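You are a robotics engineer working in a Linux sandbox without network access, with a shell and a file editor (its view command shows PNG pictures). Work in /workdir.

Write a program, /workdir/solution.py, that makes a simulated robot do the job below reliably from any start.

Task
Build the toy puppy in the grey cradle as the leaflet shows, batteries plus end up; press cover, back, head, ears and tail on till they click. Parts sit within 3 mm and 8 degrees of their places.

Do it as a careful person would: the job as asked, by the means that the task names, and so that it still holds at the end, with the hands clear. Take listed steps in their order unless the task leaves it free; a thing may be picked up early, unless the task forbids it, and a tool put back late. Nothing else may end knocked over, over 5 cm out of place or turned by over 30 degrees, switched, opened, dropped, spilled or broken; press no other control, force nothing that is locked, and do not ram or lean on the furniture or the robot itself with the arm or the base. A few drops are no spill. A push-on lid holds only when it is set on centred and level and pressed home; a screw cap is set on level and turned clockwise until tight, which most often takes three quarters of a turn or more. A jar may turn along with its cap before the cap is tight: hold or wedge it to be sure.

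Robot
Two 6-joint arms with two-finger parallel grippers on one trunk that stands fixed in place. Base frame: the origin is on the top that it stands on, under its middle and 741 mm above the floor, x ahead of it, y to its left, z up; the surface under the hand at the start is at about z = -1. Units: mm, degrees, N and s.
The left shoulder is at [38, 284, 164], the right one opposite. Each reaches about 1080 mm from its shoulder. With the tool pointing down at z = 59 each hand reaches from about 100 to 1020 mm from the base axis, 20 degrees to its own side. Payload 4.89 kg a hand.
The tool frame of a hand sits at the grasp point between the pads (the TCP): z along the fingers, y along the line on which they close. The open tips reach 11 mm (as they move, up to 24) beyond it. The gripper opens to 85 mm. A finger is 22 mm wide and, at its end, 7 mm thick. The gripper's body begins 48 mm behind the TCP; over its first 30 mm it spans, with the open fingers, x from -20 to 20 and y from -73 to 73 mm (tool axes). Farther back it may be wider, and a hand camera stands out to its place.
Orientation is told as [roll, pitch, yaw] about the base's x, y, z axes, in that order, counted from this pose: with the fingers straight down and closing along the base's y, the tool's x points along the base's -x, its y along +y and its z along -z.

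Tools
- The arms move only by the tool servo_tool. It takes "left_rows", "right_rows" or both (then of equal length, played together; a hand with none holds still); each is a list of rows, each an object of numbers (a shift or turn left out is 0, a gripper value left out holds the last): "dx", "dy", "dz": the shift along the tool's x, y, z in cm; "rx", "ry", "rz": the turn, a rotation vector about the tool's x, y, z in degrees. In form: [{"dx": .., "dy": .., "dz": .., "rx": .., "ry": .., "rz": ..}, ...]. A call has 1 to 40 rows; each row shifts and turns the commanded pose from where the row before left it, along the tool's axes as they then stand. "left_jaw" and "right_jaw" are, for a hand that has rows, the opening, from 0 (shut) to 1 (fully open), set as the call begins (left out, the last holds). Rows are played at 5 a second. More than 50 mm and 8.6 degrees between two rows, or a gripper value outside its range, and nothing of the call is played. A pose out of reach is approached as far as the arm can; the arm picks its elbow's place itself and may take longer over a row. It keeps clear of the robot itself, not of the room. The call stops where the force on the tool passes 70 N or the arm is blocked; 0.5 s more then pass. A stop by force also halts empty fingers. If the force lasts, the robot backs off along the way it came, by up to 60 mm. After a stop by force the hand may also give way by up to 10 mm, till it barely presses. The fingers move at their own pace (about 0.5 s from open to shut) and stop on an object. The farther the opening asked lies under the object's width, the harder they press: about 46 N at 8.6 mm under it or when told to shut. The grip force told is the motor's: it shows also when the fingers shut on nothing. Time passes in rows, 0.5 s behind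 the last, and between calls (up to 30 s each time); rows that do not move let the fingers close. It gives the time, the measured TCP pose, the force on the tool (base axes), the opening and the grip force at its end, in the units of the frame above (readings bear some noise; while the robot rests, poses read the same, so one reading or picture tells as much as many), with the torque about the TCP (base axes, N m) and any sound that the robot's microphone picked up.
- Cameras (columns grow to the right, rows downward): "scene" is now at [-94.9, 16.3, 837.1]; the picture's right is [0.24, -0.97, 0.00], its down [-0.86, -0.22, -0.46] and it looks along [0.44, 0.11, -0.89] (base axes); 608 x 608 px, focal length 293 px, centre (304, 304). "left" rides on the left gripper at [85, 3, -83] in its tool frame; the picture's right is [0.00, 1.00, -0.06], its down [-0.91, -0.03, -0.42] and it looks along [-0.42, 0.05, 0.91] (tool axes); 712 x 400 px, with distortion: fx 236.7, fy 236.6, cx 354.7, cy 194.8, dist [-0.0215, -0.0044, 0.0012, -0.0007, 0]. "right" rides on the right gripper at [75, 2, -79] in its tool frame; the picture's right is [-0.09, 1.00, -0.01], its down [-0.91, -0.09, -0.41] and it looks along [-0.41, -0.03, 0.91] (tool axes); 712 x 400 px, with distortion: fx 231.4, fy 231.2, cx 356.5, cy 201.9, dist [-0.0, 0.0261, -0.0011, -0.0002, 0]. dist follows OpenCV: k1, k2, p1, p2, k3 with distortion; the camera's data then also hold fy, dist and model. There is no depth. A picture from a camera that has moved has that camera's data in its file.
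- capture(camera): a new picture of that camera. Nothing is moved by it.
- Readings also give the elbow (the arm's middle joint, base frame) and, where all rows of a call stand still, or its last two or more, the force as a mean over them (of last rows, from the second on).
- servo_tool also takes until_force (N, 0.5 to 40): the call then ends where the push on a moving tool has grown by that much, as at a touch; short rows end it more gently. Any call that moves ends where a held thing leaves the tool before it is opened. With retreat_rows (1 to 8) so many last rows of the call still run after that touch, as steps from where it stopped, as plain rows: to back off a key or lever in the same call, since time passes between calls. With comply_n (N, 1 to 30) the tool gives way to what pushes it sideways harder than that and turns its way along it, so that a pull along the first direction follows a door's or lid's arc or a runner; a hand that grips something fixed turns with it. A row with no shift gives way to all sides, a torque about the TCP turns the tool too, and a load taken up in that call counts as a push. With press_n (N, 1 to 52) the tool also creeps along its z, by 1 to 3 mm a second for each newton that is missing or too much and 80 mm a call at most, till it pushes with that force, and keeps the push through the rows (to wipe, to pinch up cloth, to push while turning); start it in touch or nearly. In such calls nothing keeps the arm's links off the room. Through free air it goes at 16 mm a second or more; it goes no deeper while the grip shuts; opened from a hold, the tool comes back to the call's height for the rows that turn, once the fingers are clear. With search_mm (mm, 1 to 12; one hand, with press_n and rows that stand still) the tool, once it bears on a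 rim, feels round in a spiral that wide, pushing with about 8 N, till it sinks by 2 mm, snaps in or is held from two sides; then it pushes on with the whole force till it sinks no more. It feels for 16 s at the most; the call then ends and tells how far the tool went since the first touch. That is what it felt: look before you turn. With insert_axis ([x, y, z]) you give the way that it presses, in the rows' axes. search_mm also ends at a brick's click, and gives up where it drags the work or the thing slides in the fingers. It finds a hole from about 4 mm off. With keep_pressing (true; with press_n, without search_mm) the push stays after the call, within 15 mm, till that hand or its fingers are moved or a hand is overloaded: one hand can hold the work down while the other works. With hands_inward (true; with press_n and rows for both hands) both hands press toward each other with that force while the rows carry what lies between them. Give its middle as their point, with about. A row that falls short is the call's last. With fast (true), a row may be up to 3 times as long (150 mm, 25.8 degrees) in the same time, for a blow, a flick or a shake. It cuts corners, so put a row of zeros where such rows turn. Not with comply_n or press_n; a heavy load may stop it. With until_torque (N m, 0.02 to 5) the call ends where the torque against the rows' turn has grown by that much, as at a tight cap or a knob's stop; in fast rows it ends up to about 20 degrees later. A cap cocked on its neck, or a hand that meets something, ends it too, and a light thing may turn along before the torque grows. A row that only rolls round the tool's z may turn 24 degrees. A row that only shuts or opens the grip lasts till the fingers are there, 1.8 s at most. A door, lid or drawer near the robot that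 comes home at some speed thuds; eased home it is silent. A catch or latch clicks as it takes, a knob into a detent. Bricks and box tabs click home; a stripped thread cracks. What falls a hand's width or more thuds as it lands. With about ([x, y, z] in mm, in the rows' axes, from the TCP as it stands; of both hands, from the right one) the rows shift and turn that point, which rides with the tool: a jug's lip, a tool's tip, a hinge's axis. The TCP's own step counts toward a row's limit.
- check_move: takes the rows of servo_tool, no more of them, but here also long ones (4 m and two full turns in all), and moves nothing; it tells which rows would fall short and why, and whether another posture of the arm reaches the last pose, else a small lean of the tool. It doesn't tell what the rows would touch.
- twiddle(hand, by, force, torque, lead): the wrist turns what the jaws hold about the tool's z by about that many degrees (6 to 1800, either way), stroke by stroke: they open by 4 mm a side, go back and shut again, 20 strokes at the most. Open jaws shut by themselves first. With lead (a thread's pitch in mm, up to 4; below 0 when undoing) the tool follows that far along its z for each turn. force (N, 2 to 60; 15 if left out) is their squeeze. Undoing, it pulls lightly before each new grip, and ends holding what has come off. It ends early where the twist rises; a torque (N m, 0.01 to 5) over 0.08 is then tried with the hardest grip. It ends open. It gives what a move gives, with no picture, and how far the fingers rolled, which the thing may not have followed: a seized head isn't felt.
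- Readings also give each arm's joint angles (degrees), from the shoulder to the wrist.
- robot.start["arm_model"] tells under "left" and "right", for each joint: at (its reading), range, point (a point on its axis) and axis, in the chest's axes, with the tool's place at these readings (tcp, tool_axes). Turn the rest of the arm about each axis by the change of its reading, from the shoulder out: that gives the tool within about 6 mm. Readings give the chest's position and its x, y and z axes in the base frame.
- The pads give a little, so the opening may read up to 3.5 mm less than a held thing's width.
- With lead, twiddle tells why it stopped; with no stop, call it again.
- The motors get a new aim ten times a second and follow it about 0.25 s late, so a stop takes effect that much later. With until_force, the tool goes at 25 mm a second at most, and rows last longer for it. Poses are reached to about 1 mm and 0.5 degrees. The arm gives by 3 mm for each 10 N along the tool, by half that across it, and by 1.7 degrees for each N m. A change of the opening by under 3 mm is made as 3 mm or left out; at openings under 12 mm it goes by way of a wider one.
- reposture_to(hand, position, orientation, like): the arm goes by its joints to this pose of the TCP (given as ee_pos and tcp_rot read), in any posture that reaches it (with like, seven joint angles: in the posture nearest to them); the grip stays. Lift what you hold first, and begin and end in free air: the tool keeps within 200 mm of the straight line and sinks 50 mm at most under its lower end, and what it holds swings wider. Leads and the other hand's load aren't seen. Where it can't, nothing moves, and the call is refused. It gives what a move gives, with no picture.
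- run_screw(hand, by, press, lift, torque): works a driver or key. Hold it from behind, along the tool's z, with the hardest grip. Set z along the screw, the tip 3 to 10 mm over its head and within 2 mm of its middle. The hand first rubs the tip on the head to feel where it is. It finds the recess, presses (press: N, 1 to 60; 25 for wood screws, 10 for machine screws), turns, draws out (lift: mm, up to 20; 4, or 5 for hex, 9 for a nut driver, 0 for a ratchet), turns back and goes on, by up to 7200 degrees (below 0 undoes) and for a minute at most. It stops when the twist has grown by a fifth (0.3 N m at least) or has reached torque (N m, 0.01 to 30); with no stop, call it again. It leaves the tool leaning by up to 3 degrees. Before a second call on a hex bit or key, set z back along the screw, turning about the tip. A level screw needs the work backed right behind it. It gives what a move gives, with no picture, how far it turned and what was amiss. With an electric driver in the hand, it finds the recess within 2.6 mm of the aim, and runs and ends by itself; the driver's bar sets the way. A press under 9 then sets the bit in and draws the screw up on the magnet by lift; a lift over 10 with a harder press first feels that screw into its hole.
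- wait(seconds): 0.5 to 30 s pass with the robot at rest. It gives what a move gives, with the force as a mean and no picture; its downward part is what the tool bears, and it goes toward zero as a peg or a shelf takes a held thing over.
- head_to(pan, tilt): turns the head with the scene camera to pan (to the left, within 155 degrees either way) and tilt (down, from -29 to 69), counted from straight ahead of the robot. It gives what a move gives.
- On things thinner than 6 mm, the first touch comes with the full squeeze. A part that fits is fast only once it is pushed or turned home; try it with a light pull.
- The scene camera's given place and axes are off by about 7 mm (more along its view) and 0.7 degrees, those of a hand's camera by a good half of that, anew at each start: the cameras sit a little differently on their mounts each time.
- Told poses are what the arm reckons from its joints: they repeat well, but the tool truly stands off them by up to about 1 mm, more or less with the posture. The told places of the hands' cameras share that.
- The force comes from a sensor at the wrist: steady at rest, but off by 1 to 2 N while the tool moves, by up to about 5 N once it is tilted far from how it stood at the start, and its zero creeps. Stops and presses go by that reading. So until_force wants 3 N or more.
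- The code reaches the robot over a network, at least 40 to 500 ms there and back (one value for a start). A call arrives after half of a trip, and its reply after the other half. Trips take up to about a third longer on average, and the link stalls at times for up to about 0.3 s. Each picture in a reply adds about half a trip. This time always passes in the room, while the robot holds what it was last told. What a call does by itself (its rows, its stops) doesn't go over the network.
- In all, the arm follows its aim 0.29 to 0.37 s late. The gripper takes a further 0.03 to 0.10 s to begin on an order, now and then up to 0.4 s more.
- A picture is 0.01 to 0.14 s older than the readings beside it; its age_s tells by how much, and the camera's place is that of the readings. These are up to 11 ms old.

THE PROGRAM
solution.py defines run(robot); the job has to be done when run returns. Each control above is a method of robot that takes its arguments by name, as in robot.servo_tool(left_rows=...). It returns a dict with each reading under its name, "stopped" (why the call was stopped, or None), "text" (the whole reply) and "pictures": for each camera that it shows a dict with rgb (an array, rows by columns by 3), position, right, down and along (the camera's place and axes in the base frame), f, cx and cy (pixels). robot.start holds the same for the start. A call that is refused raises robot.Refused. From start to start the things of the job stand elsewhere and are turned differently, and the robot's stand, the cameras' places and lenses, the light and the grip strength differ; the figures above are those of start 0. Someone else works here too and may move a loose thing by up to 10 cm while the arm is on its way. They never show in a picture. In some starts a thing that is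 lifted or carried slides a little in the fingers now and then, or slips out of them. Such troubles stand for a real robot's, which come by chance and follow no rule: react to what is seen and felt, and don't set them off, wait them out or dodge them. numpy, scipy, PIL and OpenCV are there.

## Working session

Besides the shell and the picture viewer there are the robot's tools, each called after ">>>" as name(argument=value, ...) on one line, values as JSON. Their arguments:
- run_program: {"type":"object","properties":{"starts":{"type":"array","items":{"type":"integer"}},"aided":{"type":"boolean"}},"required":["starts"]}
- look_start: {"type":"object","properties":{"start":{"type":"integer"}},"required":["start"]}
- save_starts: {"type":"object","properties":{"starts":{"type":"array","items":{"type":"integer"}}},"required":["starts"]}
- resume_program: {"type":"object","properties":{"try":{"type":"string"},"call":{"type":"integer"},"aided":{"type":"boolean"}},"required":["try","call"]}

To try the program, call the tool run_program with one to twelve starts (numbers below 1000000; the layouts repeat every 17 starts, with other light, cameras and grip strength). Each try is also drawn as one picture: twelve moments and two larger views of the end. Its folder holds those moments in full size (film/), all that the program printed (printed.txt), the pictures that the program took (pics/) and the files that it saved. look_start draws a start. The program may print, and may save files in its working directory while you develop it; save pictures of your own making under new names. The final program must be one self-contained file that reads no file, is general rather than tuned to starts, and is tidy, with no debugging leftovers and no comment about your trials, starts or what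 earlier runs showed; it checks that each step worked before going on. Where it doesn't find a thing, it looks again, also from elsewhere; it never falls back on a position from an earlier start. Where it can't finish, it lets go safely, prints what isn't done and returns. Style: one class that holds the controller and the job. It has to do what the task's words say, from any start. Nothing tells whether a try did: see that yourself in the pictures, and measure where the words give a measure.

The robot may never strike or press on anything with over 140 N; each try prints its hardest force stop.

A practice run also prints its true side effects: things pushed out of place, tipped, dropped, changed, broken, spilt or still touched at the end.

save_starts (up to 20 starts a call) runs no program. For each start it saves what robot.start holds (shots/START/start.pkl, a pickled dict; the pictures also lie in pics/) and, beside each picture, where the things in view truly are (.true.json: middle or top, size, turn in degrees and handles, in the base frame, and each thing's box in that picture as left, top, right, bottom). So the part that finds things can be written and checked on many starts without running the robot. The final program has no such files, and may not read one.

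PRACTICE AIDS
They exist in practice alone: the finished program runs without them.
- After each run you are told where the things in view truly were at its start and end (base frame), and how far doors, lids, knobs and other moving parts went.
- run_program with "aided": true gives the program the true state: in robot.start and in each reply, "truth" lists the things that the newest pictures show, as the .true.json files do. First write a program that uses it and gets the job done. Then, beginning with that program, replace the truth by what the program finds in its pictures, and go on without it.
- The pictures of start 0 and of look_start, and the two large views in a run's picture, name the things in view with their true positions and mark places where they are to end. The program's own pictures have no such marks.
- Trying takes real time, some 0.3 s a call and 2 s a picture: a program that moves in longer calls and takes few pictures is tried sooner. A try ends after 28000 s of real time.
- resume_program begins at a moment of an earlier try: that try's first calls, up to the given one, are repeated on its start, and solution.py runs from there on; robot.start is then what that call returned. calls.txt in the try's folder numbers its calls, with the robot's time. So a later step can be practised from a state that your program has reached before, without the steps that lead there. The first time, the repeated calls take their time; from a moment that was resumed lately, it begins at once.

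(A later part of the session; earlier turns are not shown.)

```bash
cd /workdir && cat dev/src/p_job.py
```

```text
    # ---- picking up and setting down

    def confirm(self, view, part, reach):
        """Checks by a new picture that a part is still where it was, and corrects its pose."""
        self.forget(part)
        fit = self.measure([view], part, leeway(part, 2, 0, 0, 8))
        rivals = []
        if reach and upright(part.pose) and part.pose[2, 3] < self.table + RIM:
            rivals = self.candidates([view], part.kind, shift(*middle_of(part)), reach, 1)
        if reach or fit.exposed:
            if (fit.match < (PLAUSIBLE if reach else 0.6) or norm(fit.x[:2]) > 3 or abs(fit.x[5]) > 12
                    or any(rival.fit.match > 1.2 * fit.match and not agree(rival.fit, fit) for rival in rivals)):
                raise RuntimeError('it is no longer where it was')
            part.pose = fit.pose
        self.loose.append(part)

    def confirm_neighbours(self, view, part):
        """Checks by a picture that nothing has been moved round a part, perhaps into the fingers' way."""
        for thing in self.loose:
            if thing is not part and norm(middle_of(thing) - middle_of(part)) < 170:
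                fit = self.measure([view], thing, leeway(thing, 2, 0, 0, 8))
                if fit.exposed and fit.match < 0.55:
                    self.spot = middle_of(thing)
                    self.forget(thing)
                    raise RuntimeError(f'the {thing.kind} beside it has been moved')

    def pick(self, plan):
        hand, hold, part = plan.hand, plan.hold, plan.part
        self.spot = middle_of(part)
        self.failed_grips.append(part.pose @ hold.tool)
        self.make_way(hand, plan.stow)
        self.go(hand, self.clear_above(part.pose @ hold.tool, self.own_boxes(hand)), 76)
        view = self.look(hand)
        self.confirm(view, part, 60)
        self.confirm_neighbours(view, part)
        goal = part.pose @ hold.tool
        self.move(hand, shift(z=(self.aim[hand] - goal)[2, 3] - 4) @ goal, opening=plan.opening)
        if not self.move(hand, goal, 5, until_force=5):
            self.forget(part)
            raise RuntimeError('the fingers met something on their way down')
        self.confirm(self.look(hand), part, 0)
        self.play(hand, [self.aim[hand]] * 2, hold.width - 1)  # the pads meet it gently before they squeeze
        self.play(hand, [self.aim[hand]] * 4, 0)
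        self.forget(part)
        if not -6 < self.opening(hand) - hold.width < 3:
            self.move(hand, self.aim[hand], opening=plan.opening)
            raise RuntimeError('the fingers did not close on it as they should')
        self.held = Record(hand=hand, part=part, pose=squared(hold, inv(self.tool(hand)) @ part.pose), hold=hold)
        if not self.move(hand, shift(z=12) @ self.aim[hand], 5, until_force=20):
            self.let_go(plan.opening)
            raise RuntimeError('it is stuck')
        self.lift(hand)
        self.track_held()

    def measure_held(self, views, pose, slip, anchors=()):
        """Fits the held part to the views from a pose that has slipped; a wide swing counts against the match."""
        part = self.held.part
        pivot = shift(*carry(pose, self.held.hold.point)) @ attitude(views[0].tool)
        part.pose = about(pivot, slip) @ pose
        spread = [1.5, 1, 1.5, 1, 4, 1 if KINDS[part.kind].period == ROUND else 3 * len(views)]
        fit = self.measure(views, part, spread, pivot, anchors)
        swung = norm(rotation_vector(inv(views[0].tool @ self.held.pose) @ fit.pose))
        fit.match /= 1 + max(0, swung - 8) / 55
        return fit

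    def track_held(self, exactly=False, least=0.4):
        """Sees how the held part lies in the fingers, also with the other camera if asked or in doubt."""
        held, own = self.held, self.look(self.held.hand)
        pose = own.tool @ held.pose
        fits = [self.measure_held([own], pose, slip) for slip in SLIPS]
        held.part.pose, best = pose, favourite(fits, 1.12)
        steady = best is fits[0] and best.match > PLAUSIBLE and norm(best.x[:3]) < 2 and norm(best.x[3:]) < 3
        if steady and not exactly:
            return best
        if not self.stowed and (side := self.watch(other(held.hand), held.part)):
            guesses = [pose] + [fit.pose for fit in distinct(fits)[:0 if steady else 6]]
            anchors = self.anchors(held.part)
            best = favourite([self.measure_held([own, side], guess, (-depth, 0, depth, 0, 0, 0), anchors)
                              for guess in guesses for depth in (0, 2.5, -2.5, 5, -5)], 1.05)
        else:
            best = favourite(fits, 2)
        if best.match < least:
            raise RuntimeError('it does not lie in the fingers as it should')
        held.part.pose, held.pose = best.pose, inv(own.tool) @ best.pose
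        return best

    def let_go(self, opening=None):
        """Opens the fingers a little and lifts the hand away; gives the part."""
        held, self.held = self.held, None
        held.part.pose = self.tool(held.hand) @ held.pose
        self.spot = middle_of(held.part)
        self.move(held.hand, self.aim[held.hand], opening=opening or held.hold.width + 7)
        self.loose.append(held.part)
        self.lift(held.hand)
        self.forget(held.part)
        self.move(held.hand, self.aim[held.hand], opening=76)
        return held.part

    def lower_and_let_go(self):
        """Lowers the held part onto whatever is under it."""
        hand = self.held.hand
        self.move(hand, shift(z=self.table - self.aim[hand][2, 3]) @ self.aim[hand], 1.5, until_force=4)
        self.let_go(self.held.hold.width + 12)

    def set_down(self, target):
        """Stands the held part at a pose on the table or in a tray."""
        held, hand = self.held, self.held.hand
        goal = target @ inv(held.pose)
        self.make_way(hand)
        if not self.travel(hand, self.clear_above(goal, self.own_boxes(hand))):
            self.failed_places.append(copy_at(held.part, target))
            raise RuntimeError('the place to set it down was not reached')
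        self.track_held(least=0)
        amended = target @ inv(held.pose)
        if self.off_floor(amended, held.hold.width) and self.elbow_room(hand, amended, 60, rest_pose(other(hand))) > -8:
            goal = amended
        self.move(hand, shift(z=12) @ goal, 5, until_force=5)
        self.lower_and_let_go()

    def set_aside(self):
        """Puts the held part on a free spot, as it is held."""
        held = self.held
        hold = Record(tool=inv(held.pose), width=held.hold.width)
        for rest in rests(held.part.kind, held.part.mesh) + [attitude(DOWN @ held.pose)]:
            target, room = self.first_fit(held.hand, hold, self.spare_places(held.part, rest), self.obstacles())
            if room:
                return self.set_down(target)
        raise RuntimeError('there is no place to set it down')

    # ---- putting together

    def press(self, hand, force, way=None):
        """Presses along the given way, or else straight down after yielding to what pushes the hand sideways."""
        tool = self.aim[hand]
        if way is None:
            push, way = (self.force(hand) - self.tare) * [1, 1, 0], np.array([0, 0, -1])
            tool = shift(*unit(push) * np.clip(0.22 * (norm(push) - 1.5), 0, 1.2 * (force > 1))) @ tool
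        self.play(hand, [tool] * 8, press_n=float(min(force + max(self.tare[2], 0), 52)),
                  insert_axis=(way @ tool[:3, :3]).tolist())

    def press_till_click(self, hand, lowest, way=None):
        """Presses harder and harder until a click is heard or the hand has sunk too far, and eases off."""
        for force in (10, 17, 24, 31, 38, 45, 52):
            if self.snapped or self.tool(hand)[2, 3] < lowest:
                break
            self.press(hand, force, way)
        self.press(hand, 1, way)

    def line_up(self, seat, exactly):
        """The tool pose that brings the held part onto its seat, as the cameras see the two."""
        slack, held = self.track_held(exactly).slack, self.held
        tool = seat @ inv(held.pose)
        if (self.shaft_room(shift(z=2) @ tool, held.hold.width, 3, self.obstacles()) < 0.3
                or self.elbow_room(held.hand, tool, 60, rest_pose(other(held.hand))) < -2):
            raise RuntimeError('it has slid too far in the fingers')
        return slack @ tool

    def touch_down(self, hand, goal):
        """Brings a hand over a pose and lowers it till it touches; gives the height that is left."""
        over = shift(z=(self.aim[hand] - goal)[2, 3]) @ goal
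        self.play(hand, path_through(hand, [self.aim[hand], over, over, shift(z=-4) @ goal], 2), until_force=5)
        return (self.tool(hand) - goal)[2, 3]

    def feel_for_seat(self, hand, goal, rim):
        """Tries spots farther and farther round the goal, then small turns, till the held part sinks or sticks in."""
        tried, pivot = [], goal @ self.held.pose
        for i, yaw in enumerate([0] * 14 + [6, -6]):
            if yaw:
                spot = about(pivot, (0, 0, 0, 0, 0, yaw)) @ min(tried[:14])[2]
            else:
                spot = shift(*carry(turn(z=137.5 * i), (0.55 * np.sqrt(i), 0, 0))) @ goal
            height = self.touch_down(hand, spot)
            if height < rim or not self.move(hand, shift(z=2.5) @ self.aim[hand], until_force=5):
                return
            tried.append((height + 0.03 * i, i, spot))
        self.touch_down(hand, min(tried)[2])

    def insert(self, goal):
        """Lowers the held part into its seat and presses it home; tells whether it went in."""
        hand, sort = self.held.hand, KINDS[self.held.part.kind]
        rim = self.scale * sort.rim
        entered = max(2.5, rim - 1.5) if sort.crown else 2
        self.tare = self.force(hand)
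        self.feel_for_seat(hand, goal, rim)
        for force in (8, 11, 14, 18, 22, 22):
            self.press(hand, force)
            height = (self.tool(hand) - goal)[2, 3]
            if height < entered or (height > rim and not sort.crown):
                break
        inside = self.snapped or height < entered + 1
        if inside and sort.crown:
            self.press_till_click(hand, goal[2, 3] - 2)
        else:
            self.press(hand, 1)
        return inside

    def put(self, step, seat):
        """Puts the held part on its seat and checks that it is there."""
        hand, sort = self.held.hand, KINDS[step.name]
        over = shift(z=self.scale * sort.entry + 4)
        waiting = over @ seat @ (shift(y=13 * sort.outward) if sort.outward else shift(z=8))
        self.snapped = False
        self.make_way(hand)
        self.go(hand, self.clear_above(waiting @ inv(self.held.pose), self.own_boxes(hand)))
        for _ in range(3):
            self.line_up(seat, False)
            if not self.move(hand, waiting @ inv(self.held.pose), 5, until_force=5):
                self.lift(hand)
                continue
            goal, back = self.line_up(seat, True), self.aim[hand]
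            if self.move(hand, over @ goal, 2, until_force=5) and self.insert(goal):
                return self.check_seated(hand, self.let_go(), step, seat)
            self.move(hand, shift(z=(back - self.aim[hand])[2, 3]) @ self.aim[hand], 4)
            self.move(hand, back, 4)
        raise RuntimeError('it did not go into its seat')

    def inspect(self, part, seat):
        """Measures a part on the puppy with both cameras; tells whether it sits on its seat."""
        views, fits = [self.look(hand) for hand in HANDS], []
        for part.pose in seat, shift(z=4) @ seat, shift(z=9) @ seat:
            fits.append(self.measure(views, part, leeway(part, 2, 2, 3, 3), anchors=self.anchors(part)))
        best = favourite(fits, 1.08)
        part.pose, part.fit = best.pose, best
        return (best.match > 0.6 and norm(middle_of(part) - carry(seat, part.mesh.middle)) < 2.7
                and norm(rotation_vector(inv(seat) @ part.pose)) < 7)

    def press_on(self, hand, part):
        """Presses a part home with the tips of the shut fingers, toward its foot so that it stays upright."""
        crown, obstacles = carry(part.pose, self.scale * np.array(KINDS[part.kind].crown)), self.obstacles(part)
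        tools = [shift(*crown) @ turn(z=heading(part.pose) + yaw) @ DOWN @ shift(z=-tip_reach(0))
                 for yaw in (90, -90, 0, 180)]
        self.make_way(hand)
        for tool in tools:
            if self.elbow_room(hand, tool, 90, None) > 6 and self.shaft_room(tool, 0, 0, obstacles) > 2:
                self.go(hand, self.clear_above(tool, self.own_boxes(hand)), 0)
                self.tare = self.force(hand)
                self.move(hand, shift(z=-12) @ tool, 3, until_force=5)
                self.press_till_click(hand, tool[2, 3] - 12, unit(part.pose[:3, 3] - crown))
                self.lift(hand)
                self.move(hand, self.aim[hand], opening=76)
                return

    def check_seated(self, hand, part, step, seat):
        """Counts a part as built if it sits on its seat and has clicked where it should."""
        seated = self.inspect(part, seat)
        if KINDS[part.kind].crown and not self.snapped and part.fit.match > 0.6 and part.pose[2, 2] > 0.99:
            self.loose.append(part)
            self.press_on(hand, part)
            self.forget(part)
        if not (seated or self.snapped):
            if part.fit.match > CONVINCING:
                self.loose.append(part)
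            raise RuntimeError('it does not sit on its seat')
        part.step, part.clicked, part.pose = step, self.snapped, part.pose if seated else seat
        self.built.append(part)

    def locked(self, part):
        """Whether a built part is held in place by a click, its own or another part's."""
        holder = {'battery': 'cover', 'collar': 'head'}.get(part.kind, 'back')
        return part.kind == 'belly' or part.clicked or (
            not KINDS[part.kind].crown and any(thing.kind == holder for thing in self.built))

    # ---- the job

    def steps_left(self):
        return [step for step in LEAFLET if not any(part.step is step for part in self.built)]

    def work_on(self, step):
        """Does a step, or else a move that prepares it."""
        if not self.in_stock(step.name):
            self.search(step.name)
        plan, direct = self.plan_step(step)
        self.pick(plan)
        if direct:
            self.put(step, plan.target)
        else:
            self.set_down(plan.target)
            self.survey(self.spot)
        self.failed_grips.pop()

    def recover(self):
        """Frees the hands after a trouble and sees how things lie now."""
        if held := self.held:
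            if carry(self.tool(held.hand) @ held.pose, held.part.mesh.corners)[:, 2].min() < self.table + 18:
                self.lower_and_let_go()
        for hand in HANDS:
            self.lift(hand)
        for hand in HANDS:
            self.make_way(hand)
        if self.held:
            self.set_aside()
        self.survey(self.spot)

    def build(self):
        self.find_furniture()
        self.take_stock()
        attempts, troubled = Counter(), False
        while steps := self.steps_left():
            attempts[id(steps[0])] += 1
            if attempts[id(steps[0])] > ATTEMPTS:
                raise RuntimeError(f'the {steps[0].name} could not be fitted')
            try:
                if troubled:
                    self.recover()
                    troubled = False
                self.work_on(self.steps_left()[0])
            except (RuntimeError, ValueError, self.robot.Refused) as trouble:
                print(f'{steps[0].name}: {trouble}; trying again')
                troubled = True

    def clear_hands(self):
        """Lets go of whatever is held and takes both hands away."""
        with suppress(RuntimeError, self.robot.Refused):
            if self.held:
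                self.lift(self.held.hand)
                self.set_aside()
        with suppress(RuntimeError, self.robot.Refused):
            if self.held:
                self.lower_and_let_go()
            for hand in HANDS:
                self.lift(hand)
            for hand in HANDS:
                self.make_way(hand)

    def run(self):
        try:
            self.build()
        except Exception as trouble:
            print(f'Stopped: {trouble}')
        self.clear_hands()
        undone = [f'{step.name} not fitted' for step in self.steps_left()]
        undone += [f'{part.kind} not clicked' for part in self.built if KINDS[part.kind].crown and not part.clicked]
        print('Not done: ' + ', '.join(undone) if undone else 'The puppy is built.')
```

```bash
cd /workdir && ls runs/054_start3033; ls runs/054_start3033/pics | head -60; cat runs/054_start3033/printed.txt | tail -20
```

```text
calls.txt
film
film.png
log.txt
pics
printed.txt
s000.pkl
s001.pkl
s002.pkl
s003.pkl
s004.pkl
s005.pkl
s006.pkl
s007.pkl
s008.pkl
s009.pkl
s010.pkl
s011.pkl
s012.pkl
s013.pkl
s014.pkl
s015.pkl
s016.pkl
s017.pkl
s018.pkl
s019.pkl
s020.pkl
s021.pkl
s022.pkl
s023.pkl
s024.pkl
s025.pkl
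s026.pkl
s027.pkl
s028.pkl
s029.pkl
s030.pkl
s031.pkl
s032.pkl
s033.pkl
s034.pkl
s035.pkl
s036.pkl
s037.pkl
s038.pkl
s039.pkl
s040.pkl
s041.pkl
s042.pkl
s043.pkl
s044.pkl
s045.pkl
s046.pkl
s047.pkl
s048.pkl
s049.pkl
s050.pkl
s051.pkl
s052.pkl
s053.pkl
s054.pkl
s055.pkl
s056.pkl
s057.pkl
s058.pkl
s059.pkl
s060.pkl
s061.pkl
s062.pkl
s063.pkl
s064.pkl
s065.pkl
s066.pkl
s067.pkl
s068.pkl
s069.pkl
s070.pkl
s071.pkl
s072.pkl
s073.pkl
s074.pkl
s075.pkl
s076.pkl
s077.pkl
s078.pkl
s079.pkl
s080.pkl
s081.pkl
s082.pkl
s083.pkl
s084.pkl
s085.pkl
s086.pkl
s087.pkl
s088.pkl
s089.pkl
s090.pkl
s091.pkl
s092.pkl
s093.pkl
s094.pkl
s095.pkl
s096.pkl
s097.pkl
s098.pkl
s099.pkl
s100.pkl
s101.pkl
s102.pkl
s103.pkl
s104.pkl
s105.pkl
s106.pkl
s107.pkl
s108.pkl
s109.pkl
s110.pkl
s111.pkl
s112.pkl
s113.pkl
s114.pkl
s115.pkl
s116.pkl
s117.pkl
s118.pkl
s119.pkl
s120.pkl
s121.pkl
s122.pkl
s123.pkl
s124.pkl
s125.pkl
s126.pkl
s127.pkl
s128.pkl
s129.pkl
s130.pkl
s131.pkl
s132.pkl
s133.pkl
s134.pkl
s135.pkl
s136.pkl
s137.pkl
s138.pkl
s139.pkl
s140.pkl
s141.pkl
s142.pkl
s143.pkl
s144.pkl
s145.pkl
s146.pkl
s147.pkl
s148.pkl
s149.pkl
s150.pkl
s151.pkl
s152.pkl
s153.pkl
s154.pkl
s155.pkl
s156.pkl
s157.pkl
s158.pkl
s159.pkl
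s160.pkl
s161.pkl
s162.pkl
s163.pkl
solution.py
state_120.pk
state_151.pk
state_177.pk
state_203.pk
state_229.pk
state_259.pk
state_285.pk
state_315.pk
state_341.pk
state_367.pk
state_397.pk
state_42.pk
state_427.pk
state_453.pk
state_482.pk
state_510.pk
state_67.pk
state_70.pk
state_79.pk
state_87.pk
state_95.pk
000_left.json
000_left.png
000_right.json
000_right.png
000_scene.json
000_scene.png
006_left.json
006_left.png
007_right.json
007_right.png
011_left.json
011_left.png
014_left.json
014_left.png
016_left.json
016_left.png
019_left.json
019_left.png
023_right.json
023_right.png
025_right.json
025_right.png
028_right.json
028_right.png
030_right.json
030_right.png
034_left.json
034_left.png
037_left.json
037_left.png
039_left.json
039_left.png
042_left.json
042_left.png
046_right.json
046_right.png
049_right.json
049_right.png
051_right.json
051_right.png
054_right.json
054_right.png
057_right.json
057_right.png
060_right.json
060_right.png
066_right.json
066_right.png
069_right.json
069_right.png
071_right.json
071_right.png
074_left.json
074_left.png
083_left.json
083_left.png
084_right.json
084_right.png
088_right.json
088_right.png
gearbox: it is no longer where it was; trying again
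gearbox: the fingers did not close on it as they should; trying again
The puppy is built.
```

```bash
cd /workdir && cat dev/src/a_geometry.py dev/src/m_robot.py
```

```text
"""Builds the toy puppy in its cradle.

Every part has a small mesh model. The hand cameras are calibrated on the cradle and on
the fingers; parts are found by matching the models' colours and edges in the pictures.
Each part is looked at again before it is gripped, measured in the fingers, lined up with
its seat, put in by feel and checked by camera before the next one is fetched.
Lengths are in mm, angles in degrees, poses are 4 x 4 matrices.
"""
import itertools
from collections import Counter
from contextlib import suppress
from types import SimpleNamespace as Record

import cv2
import numpy as np
from numpy.linalg import inv, norm
from scipy.spatial import KDTree
from scipy.spatial.distance import cdist
from scipy.spatial.transform import Rotation


# ---------------------------------------------------------------------------- geometry

def shift(x=0.0, y=0.0, z=0.0):
    pose = np.eye(4)
    pose[:3, 3] = x, y, z
    return pose


def turn(x=0.0, y=0.0, z=0.0):
    """The turn by a rotation vector."""
    pose = np.eye(4)
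    pose[:3, :3] = cv2.Rodrigues(np.radians([x, y, z]))[0]
    return pose


def twist(six):
    return shift(*six[:3]) @ turn(*six[3:6])


def about(pivot, six):
    """The motion that shifts and turns along and about the axes of a pivot."""
    return pivot @ twist(six) @ inv(pivot)


def nudged(pose, six):
    """A pose shifted along the outer axes and turned about its own origin."""
    return shift(*pose[:3, 3]) @ twist(six) @ attitude(pose)


def attitude(pose):
    return shift(*-pose[:3, 3]) @ pose


def rotation_vector(pose):
    return Rotation.from_matrix(pose[:3, :3]).as_rotvec(degrees=True)


def carry(pose, points):
    return np.asarray(points) @ pose[:3, :3].T + pose[:3, 3]


def unit(vectors):
    return vectors / (norm(vectors, axis=-1, keepdims=True) + 1e-12)


def wrap(angle):
    return (angle + 180) % 360 - 180


def heading(pose):
    return np.degrees(np.arctan2(pose[1, 0], pose[0, 0]))


def swing(start, end):
    """The rotation vector of the shortest turn from one direction to another."""
    axis = np.cross(start, end)
    angle = np.degrees(np.arctan2(norm(axis), np.dot(start, end)))
    return angle * (unit(axis) if norm(axis) > 1e-9 else np.array([1.0, 0.0, 0.0]))


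# ------------------------------------------------------------------ the controller and job

CERTAIN, CONVINCING, PLAUSIBLE = 1.7, 1.0, 0.75  # matches of model and pictures
ATTEMPTS = 16
ARM_ERROR = np.array([0.6, 0.6, 0.6, 0.1, 0.1, 0.1])
PLAY = np.array([0.7, 0.7, 0.3, 0.3, 0.2, 1.5])  # of the puppy in its cradle
SLIPS = [(slid, 0, slid, 0, swung, 0) for swung in sorted(range(-56, 57, 8), key=abs)
         for slid in (0, 3.5, -3.5, 7, -7)] + [(0, 0, 0, rolled, 0, 0) for rolled in (8, -8, 16, -16)]


def rest_pose(hand):
    return shift(400, 560 * HANDS[hand], 360) @ DOWN


def stow_poses(hand):
    """The way to a posture that turns an arm's shoulder away from the table."""
    side = HANDS[hand]
    return [shift(x, y * side, z) @ turn(z=yaw * side) @ DOWN for x, y, z, yaw in (
        (300, 300, 600, -20), (130, 220, 620, -45), (20, 220, 620, -70), (-80, 270, 620, -90))]


def viewpoint(point, distance, azimuth, elevation, low=10):
    """The tool pose whose camera has the point that many degrees off its axis, away from the fingers."""
    eye = shift(*point) @ turn(z=azimuth) @ turn(y=elevation) @ shift(-distance)
    return shift(*eye[:3, 3]) @ turn(z=azimuth) @ turn(y=elevation - 65 - low) @ DOWN @ shift(-80, 0, 81)


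def favourite(fits, lead):
    """The first of the fits, unless another one matches better by the given factor."""
    return max(fits, key=lambda fit: fit.match * (lead if fit is fits[0] else 1))


def agree(first, second):
    """Whether two fits have come to much the same pose."""
    gap = inv(first.pose) @ second.pose
    return norm(gap[:3, 3]) + norm(rotation_vector(gap)) < 7


def distinct(fits):
    """The fits, best first, without those that only repeat a better one."""
    kept = []
    for fit in sorted(fits, key=lambda fit: -fit.match):
        if not any(agree(better, fit) for better in kept):
            kept.append(fit)
    return kept


class PuppyBuilder:
    """Drives both arms and builds the puppy. A step that cannot be done raises RuntimeError."""

    def __init__(self, robot):
        self.robot = robot
        self.readings = robot.start
        self.aim = {hand: self.tool(hand) for hand in HANDS}
        self.told_mount = {hand: inv(self.tool(hand)) @ camera_pose(robot.start['pictures'][hand])
                           for hand in HANDS}
        self.mount = dict(self.told_mount)
        self.focal = {hand: robot.start['pictures'][hand]['f'] for hand in HANDS}
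        self.cast = dict.fromkeys(HANDS, 0)
        self.open_gripper = make_mesh(gripper_solids(76))
        self.stowed = None
        self.held = None
        self.cradle = None
        self.scale = 1.0
        self.meshes = {}
        self.table = 0.0
        self.trays = []
        self.furniture = np.zeros((0, 3))
        self.keep_out = MAST
        self.loose = []
        self.built = []
        self.snapped = False
        self.tare = np.zeros(3)
        self.spot = np.zeros(3)
        self.failed_grips = []
        self.failed_places = []
        self.bearings = itertools.cycle((0, 0, 25, -25))

    # ---- moving

    def tool(self, hand):
        roll, pitch, yaw = self.readings[hand + '_tcp_rot']
        return shift(*self.readings[hand + '_ee_pos']) @ turn(z=yaw) @ turn(y=pitch) @ turn(x=roll) @ DOWN

    def opening(self, hand):
        return float(np.clip(self.readings[hand + '_grip_width'], 0, 85))

    def holding(self, hand):
        return self.held is not None and self.held.hand == hand

    def force(self, hand):
        return np.array(self.readings.get(hand + '_mean force', self.readings[hand + '_contact_force']))

    def play(self, hand, poses, opening=None, **options):
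        """Moves a hand through the poses; tells whether it got to the last one unstopped."""
        if opening is not None:
            options[hand + '_jaw'] = float(np.clip(opening / 85, 0, 1))
        start = self.aim[hand]
        rows = rows_along(start, poses)
        for first in range(0, len(rows), 40):
            self.readings = self.robot.servo_tool(**{hand + '_rows': rows[first:first + 40]}, **options)
            self.snapped |= any(sound in str(self.readings.get('heard')) for sound in ('snap', 'click'))
            if self.readings['stopped']:
                break
        tool, stopped = self.tool(hand), self.readings['stopped']
        arrived = not stopped and norm((tool - poses[-1])[:3, 3]) < 8 + 0.35 * norm(self.force(hand))
        if stopped and "row's line" in stopped:
            way = unit((poses[-1] - [start, *poses][-2])[:3, 3])
            self.aim[hand] = shift(*way * (way @ (tool - poses[-1])[:3, 3])) @ poses[-1]
        elif arrived and 'press_n' not in options and norm(self.force(hand)) > 5:
            self.aim[hand] = poses[-1]
        else:
            self.aim[hand] = tool
        if self.held and (self.opening(self.held.hand) < self.held.hold.width / 2 or 'held thing' in (stopped or '')):
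            self.note_slip()
        return arrived

    def note_slip(self):
        """Finds out whether the fingers still pinch a part that has slipped, and breaks off the step."""
        held, self.readings = self.held, self.robot.wait(seconds=1)
        self.spot = carry(self.tool(held.hand) @ held.pose, held.part.mesh.middle)
        held.hold.width = self.opening(held.hand)
        if held.hold.width < 1:
            self.held = None
        raise RuntimeError('it slipped in the fingers' if self.held else 'it slipped out of the fingers')

    def move(self, hand, goal, stride=20, opening=None, **options):
        """Moves a hand straight to a pose, after the other hand has left if it would be in the way."""
        if self.arm_gap(hand, goal) < min(0, self.arm_gap(hand, goal, rest_pose(other(hand))) - 1):
            self.retire(other(hand))
        return self.play(hand, leg_of_path(hand, self.aim[hand], goal, stride), opening, **options)

    def things(self, without=None):
        return [thing for thing in [self.cradle, *self.built, *self.loose] if thing and thing is not without]

    def obstacles(self, without=None):
        return np.vstack([self.furniture] + [tray.rim for tray in self.trays]
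                         + [carry(thing.pose, thing.mesh.bulk) for thing in self.things(without)])

    def room(self, tool, boxes, obstacles):
        """How far boxes round the hand are from the table and the obstacles."""
        return min(box_gap(tool, boxes, obstacles), box_bottom(tool, boxes) - self.floor(tool[:3, 3]) + 0.5)

    def own_boxes(self, hand):
        """Boxes round a hand, however far it is opened, or round the hand and what it holds."""
        if not self.holding(hand):
            return hand_boxes(85, 0)
        middles, halves = hand_boxes(self.opening(hand), self.opening(hand))
        corners = carry(self.held.pose, self.held.part.mesh.corners)
        return (np.vstack([middles, (corners.min(0) + corners.max(0)) / 2]),
                np.vstack([halves, np.ptp(corners, axis=0) / 2]))

    def arm_gap(self, hand, tool, beside=None):
        """How far an arm is from touching anything while the other hand is at the pose beside."""
        arm = posture(hand, tool)
        if not arm:
            return -np.inf
        neighbour = posture(other(hand), self.aim[other(hand)] if beside is None else beside)
        return min(arm.gap, sphere_gap(arm.body, neighbour.body) if neighbour else np.inf,
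                   sphere_gap(arm.limb, self.keep_out), (arm.limb[:, 2] - arm.limb[:, 3]).min() - self.table - 55,
                   (FENCE - abs(arm.body[:, :2]) - arm.body[:, 3:]).min())

    def load_room(self, hand, tool):
        """How far what a hand holds is from the robot."""
        if not self.holding(hand):
            return np.inf
        return load_gap(hand, tool, self.held.part.mesh, self.held.pose, self.aim[other(hand)])

    def passable(self, hand, path):
        """Whether the arm can follow a path, and what it holds comes no nearer the robot than it has to."""
        gaps = [self.load_room(hand, tool) for tool in [self.aim[hand], *path]]
        return (min(gaps) >= min(0, gaps[0] - 2, gaps[-1] - 2)
                and all(self.arm_gap(hand, tool) > 0 for tool in path[2:]))

    def route(self, hand, goal):
        """A free path to a pose: up as little as needed, across, if need be by the table's middle, and down."""
        start, boxes, obstacles = self.aim[hand], self.own_boxes(hand), self.obstacles()[::2]
        low, high = sorted((start[2, 3], goal[2, 3]))
        for drift, level, lean, detour in itertools.product((0, 25, 50, 80) if self.held else (0,),
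                                                            np.arange(low, high + 260, 20), (1, 0), (False, True)):
            over = [shift(*pose[:2, 3], max(level, pose[2, 3])) @ turn(*(lean - 1) * lean_and_yaw(pose)[0])
                    @ attitude(pose) for pose in (shift(drift) @ start, goal)]
            if detour:
                over[1:1] = [swung_to(hand, pose, 370, 200 * HANDS[hand]) for pose in over]
            rise = path_through(hand, [start, over[0]], 10) if drift else []
            if (all(self.room(pose, boxes, obstacles) > 18 for pose in over + path_through(hand, over, 20))
                    and all(self.room(pose, boxes, obstacles) > 6 for pose in rise)):
                path = path_through(hand, [start, over[0], *over, over[-1], goal], 20 if drift else 40)
                if self.passable(hand, path):
                    return path
        return None

    def travel(self, hand, goal, opening=None):
        """Takes a hand through free air to a pose; tells whether it arrived."""
        path = self.route(hand, goal)
        return path is not None and self.play(hand, path, opening)

    def go(self, hand, goal, opening=None):
        if not self.travel(hand, goal, opening):
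            raise RuntimeError(f'the {hand} hand did not get to its place')

    def lift(self, hand, **options):
        """Raises a hand clear of everything; tells whether nothing held it back."""
        goal = self.clear_above(self.aim[hand], self.own_boxes(hand))
        return goal is self.aim[hand] or self.move(hand, goal, 10, **options)

    def back_off(self, hand):
        """Moves a hemmed-in hand straight to where its arm has the most room; tells whether it got there."""
        start, boxes, obstacles = self.aim[hand], self.own_boxes(hand), self.obstacles()[::2]
        ways = [unit(np.array(way, float)) for way in itertools.product((-1, 0, 1), (-1, 0, 1), (0, 1)) if any(way)]
        paths = [[shift(*way * length) @ start for length in range(15, 151, 15)] for way in ways]
        paths = [path for path in paths if all(self.room(tool, boxes, obstacles) > 15 for tool in path)]
        gaps = [sum(min(self.arm_gap(hand, tool), self.load_room(hand, tool), 40) for tool in path)
                for path in paths]
        return bool(paths) and self.play(hand, paths[np.argmax(gaps)], until_force=10)

    def retire(self, hand):
        """Takes a hand to its own side: high up if it is empty, low if it holds something."""
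        goal = rest_pose(hand)
        if self.holding(hand):
            goal = self.clear_above(shift(340, 170 * HANDS[hand], 60) @ DOWN, self.own_boxes(hand))
        return (norm((self.aim[hand] - goal)[:3, 3]) < 20 or self.travel(hand, goal)
                or self.back_off(hand) and self.travel(hand, goal))

    def make_way(self, hand, stow=False):
        """Makes a hand ready for work and takes the other one out of its way."""
        idle = other(hand)
        if self.stowed and not (self.stowed == idle and stow):
            self.retire(other(self.stowed))
            self.follow(self.stowed, stow_poses(self.stowed)[::-1] + [rest_pose(self.stowed)])
            self.stowed = None
        if not self.stowed:
            if not self.retire(idle) or stow:
                self.retire(hand)
                self.retire(idle)
            if stow:
                self.stowed = idle
                self.follow(idle, [rest_pose(idle)] + stow_poses(idle))

    def follow(self, hand, stations):
        """Moves a hand along the stations, from the nearest one on."""
        nearest = np.argmin([norm((pose - self.aim[hand])[:3, 3]) for pose in stations])
        self.play(hand, path_through(hand, [self.aim[hand]] + stations[nearest:], 30))

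    # ---- looking

    def look(self, hand):
        """A new picture from a hand's camera, with all that is needed to measure in it."""
        picture = self.robot.capture(camera=hand)['pictures'][hand]
        tool = camera_pose(picture) @ inv(self.told_mount[hand])
        image = cv2.GaussianBlur(picture['rgb'].astype(np.float32), (0, 0), 0.6)
        return Record(hand=hand, tool=tool, mount=self.mount[hand], pose=tool @ self.mount[hand],
                      image=image, tones=tones_of(image) - self.cast[hand],
                      focal=np.array([picture['f'], picture.get('fy', picture['f'])]),
                      centre=np.array([picture['cx'], picture['cy']]),
                      distortion=np.array(picture.get('dist', np.zeros(5))),
                      opening=self.opening(hand), gripper=make_mesh(gripper_solids(self.opening(hand))))

    def look_at(self, hand, point, distance, azimuth, elevation):
        """A picture of a point from about that side, or None if the hand cannot get there."""
        obstacles = self.obstacles()
        for farther, round_by in itertools.product((0, 40, 90), (0, 20, -20, 40, -40, 60, -60)):
            pose = viewpoint(point, distance + farther, azimuth + round_by, elevation)
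            if (self.arm_gap(hand, pose) > 15 and self.room(pose, self.own_boxes(hand), obstacles) > 20
                    and self.travel(hand, pose, None if self.held else 76)):
                return self.look(hand)
        return None

    def remount(self, views):
        for view in views:
            view.mount = self.mount[view.hand]
            view.pose = view.tool @ view.mount

    def overview(self, ahead, aside):
        """Pictures of the whole table from both hands."""
        for hand in sorted(HANDS, key=lambda hand: -HANDS[hand] * self.aim[hand][1, 3]):
            self.move(hand, shift(z=max(0, 350 - self.aim[hand][2, 3])) @ self.aim[hand], 40, 76)
            self.move(hand, viewpoint((ahead, aside * HANDS[hand], 0), 440, 0, 80, 5), 40)
        return [self.look(hand) for hand in HANDS]

    def find_furniture(self):
        """Finds cradle, trays and leaflet, and calibrates the cameras on the way."""
        close_ups = (215, -85, 60), (215, 0, 50), (210, 0, 90), (210, 85, 75)
        for ahead, aside in ((320, 250), (280, 200), (370, 290)):
            wide = self.overview(ahead, aside)
            self.mount = {view.hand: mount_by_fingers(view) for view in wide}
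            self.remount(wide)
            pose, scale, _ = find_cradle(wide)
            self.furniture = find_leaflet(wide, pose)
            views = list(wide)
            for hand, side in HANDS.items():
                self.make_way(hand)
                views += [self.look_at(hand, carry(pose, (0, 0, 30)), distance, azimuth * side, elevation)
                          for distance, azimuth, elevation in close_ups]
            if self.calibrate([view for view in views if view], pose, scale):
                self.table = self.cradle.pose[2, 3] - 7
                self.trays = find_trays(wide, self.cradle.pose)
                self.furniture = find_leaflet(wide, self.cradle.pose)
                puppy = spheres((*carry(self.cradle.pose, [(-60, 0, 135), (55, 0, 175)]), 35))
                self.keep_out = np.vstack([puppy, np.insert(self.furniture[::2], 3, 0, axis=1)])
                return
        raise RuntimeError('the cradle was not found')

    def calibrate(self, views, pose, scale):
        """Finds the cradle's pose, the toy's size and the cameras' mounts and colour casts."""
        cradle = make_mesh(SOLIDS['cradle'])
        items = [(view, cradle, ()) for view in views]
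        items += [(view, make_mesh(finger_solids(view.opening)), None) for view in views[:2]]
        first = {'left': 7, 'right': 13}

        def seen(x):
            mounts = {hand: inv(nudged(self.mount[hand], x[i:i + 6])) for hand, i in first.items()}
            whole = nudged(pose, x) @ stretch(scale + x[6] / 100)
            return [mounts[view.hand] @ shift(*slack) @ (inv(view.tool) @ whole if mesh is cradle else np.eye(4))
                    for (view, mesh, _), slack in zip(items, x[19:].reshape(-1, 3))]

        spread = [8, 8, 8, 0.05, 0.05, 3, 4] + [2, 2, 2, 0.5, 0.5, 0.5] * 2 + [0.15] * 3 * len(views) + [0.3] * 6
        fit = fit_edges(items, seen, spread, (14, 10, 7, 5, 3, 2, 2))
        if fit.weights.mean() < 0.35:
            return False
        self.mount = {hand: nudged(self.mount[hand], fit.x[i:i + 6]) for hand, i in first.items()}
        self.remount(views)
        self.scale = scale + fit.x[6] / 100
        self.meshes = make_meshes(self.scale)
        self.cradle = Record(kind='cradle', mesh=self.meshes['cradle'], pose=nudged(pose, fit.x))
        for hand in HANDS:
            tones = [surface_tones(view, self.cradle.mesh, (), inv(view.pose) @ self.cradle.pose)[0]
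                     for view in views if view.hand == hand]
            self.cast[hand] = np.float32(np.median(np.vstack(tones), 0) - CRADLE_TONE)
        return True

    def look_round(self, point, zoom=1.2):
        """Pictures of the neighbourhood of a point from above and from three sides."""
        hand = 'left' if point[1] > self.cradle.pose[1, 3] / 2 else 'right'
        self.make_way(hand)
        distance = np.clip(zoom * self.focal[hand], 210 * zoom, 300 * zoom)
        bearing = next(self.bearings)
        views = [self.look_at(hand, point, distance, (azimuth + bearing) * HANDS[hand], elevation)
                 for azimuth, elevation in ((110, 62), (0, 90), (-10, 62), (-120, 62))]
        return [view for view in views if view]
```

```bash
cd /workdir && sed -n 60,135p runs/054_start3033/calls.txt | cut -c1-120; ls runs/054_start3033/pics | sed -n 55,130p | grep png
```

```text
60 184.4 s servo_tool
61 187.0 s servo_tool
62 189.5 s servo_tool
63 190.8 s servo_tool
64 192.9 s servo_tool
65 194.2 s servo_tool
66 194.4 s capture
67 194.7 s capture
68 201.7 s servo_tool
69 207.9 s servo_tool
70 208.1 s capture
71 212.7 s servo_tool
72 218.0 s servo_tool
73 218.2 s capture
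74 223.1 s servo_tool
75 223.3 s capture
76 226.1 s servo_tool
77 226.3 s capture
78 231.8 s servo_tool
79 232.0 s capture
80 269.0 s servo_tool
81 269.2 s capture
82 271.2 s servo_tool
83 274.5 s servo_tool
84 274.7 s capture
85 276.3 s servo_tool
86 278.2 s servo_tool
87 280.0 s servo_tool
88 281.6 s servo_tool
89 286.9 s servo_tool
90 292.6 s servo_tool
91 292.8 s capture
92 297.7 s servo_tool
93 297.9 s capture
94 301.1 s servo_tool
95 301.3 s capture
96 329.3 s servo_tool
97 329.6 s capture
98 330.8 s servo_tool
99 334.1 s servo_tool
100 334.3 s capture
101 336.2 s servo_tool
102 338.1 s servo_tool
103 339.6 s servo_tool
104 342.1 s servo_tool
105 342.3 s capture
106 349.0 s servo_tool
107 349.2 s capture
108 352.2 s servo_tool
109 355.2 s servo_tool
110 356.3 s servo_tool
111 359.8 s servo_tool
112 361.1 s servo_tool
113 367.9 s servo_tool
114 368.1 s capture
115 372.9 s servo_tool
116 373.1 s capture
117 375.9 s servo_tool
118 376.1 s capture
119 381.0 s servo_tool
120 381.2 s capture
121 401.3 s servo_tool
122 408.2 s servo_tool
123 415.6 s servo_tool
124 415.8 s capture
125 417.7 s servo_tool
126 422.2 s servo_tool
127 422.5 s capture
128 424.1 s servo_tool
129 426.0 s servo_tool
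130 427.5 s servo_tool
131 429.0 s servo_tool
132 429.2 s capture
133 439.8 s servo_tool
134 441.7 s servo_tool
135 448.6 s servo_tool
083_left.png
084_right.png
088_right.png
092_right.png
094_right.png
097_right.png
099_right.png
102_right.png
105_right.png
113_right.png
115_right.png
117_right.png
120_right.png
123_right.png
128_right.png
131_right.png
139_right.png
141_right.png
143_right.png
145_right.png
150_left.png
153_left.png
159_left.png
165_left.png
174_right.png
176_right.png
178_right.png
180_right.png
184_left.png
187_left.png
192_left.png
194_left.png
196_left.png
199_right.png
207_left.png
208_right.png
212_left.png
215_left.png
```

View /workdir/runs/054_start3033/film.png

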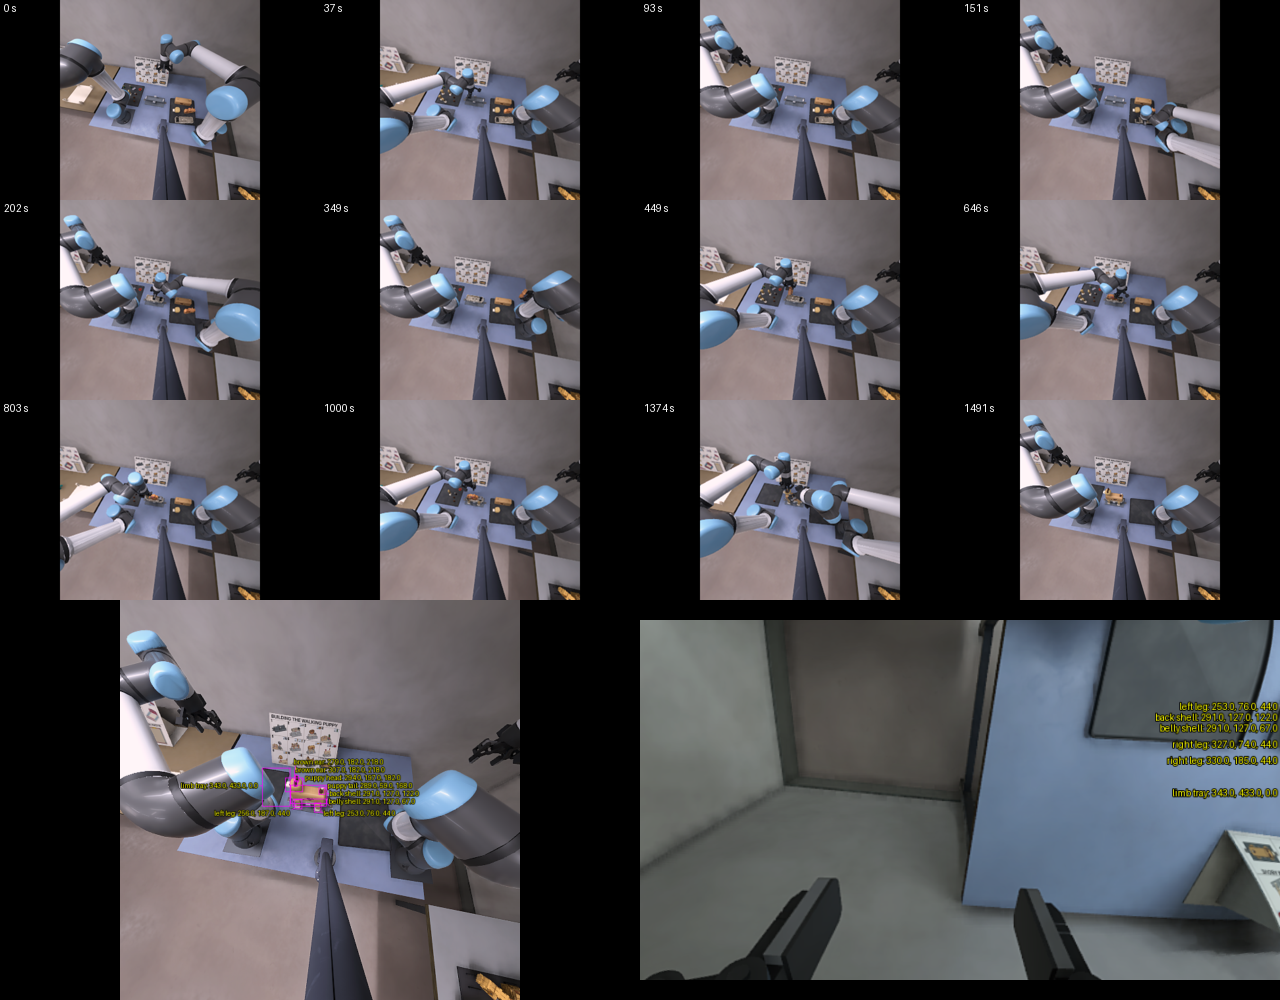

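```bash
cd /workdir && python3 - <<'P'
import cv2,numpy as np
d='runs/054_start3033/pics/'
n=['088_right','092_right','097_right','105_right','123_right','128_right','139_right','143_right']
im=[cv2.imread(d+x+'.png') for x in n]
rows=[np.hstack(im[i:i+2]) for i in range(0,8,2)]
cv2.imwrite('/tmp/a.jpg',np.vstack(rows),[1,85])
P
```

```text
(no output)
```

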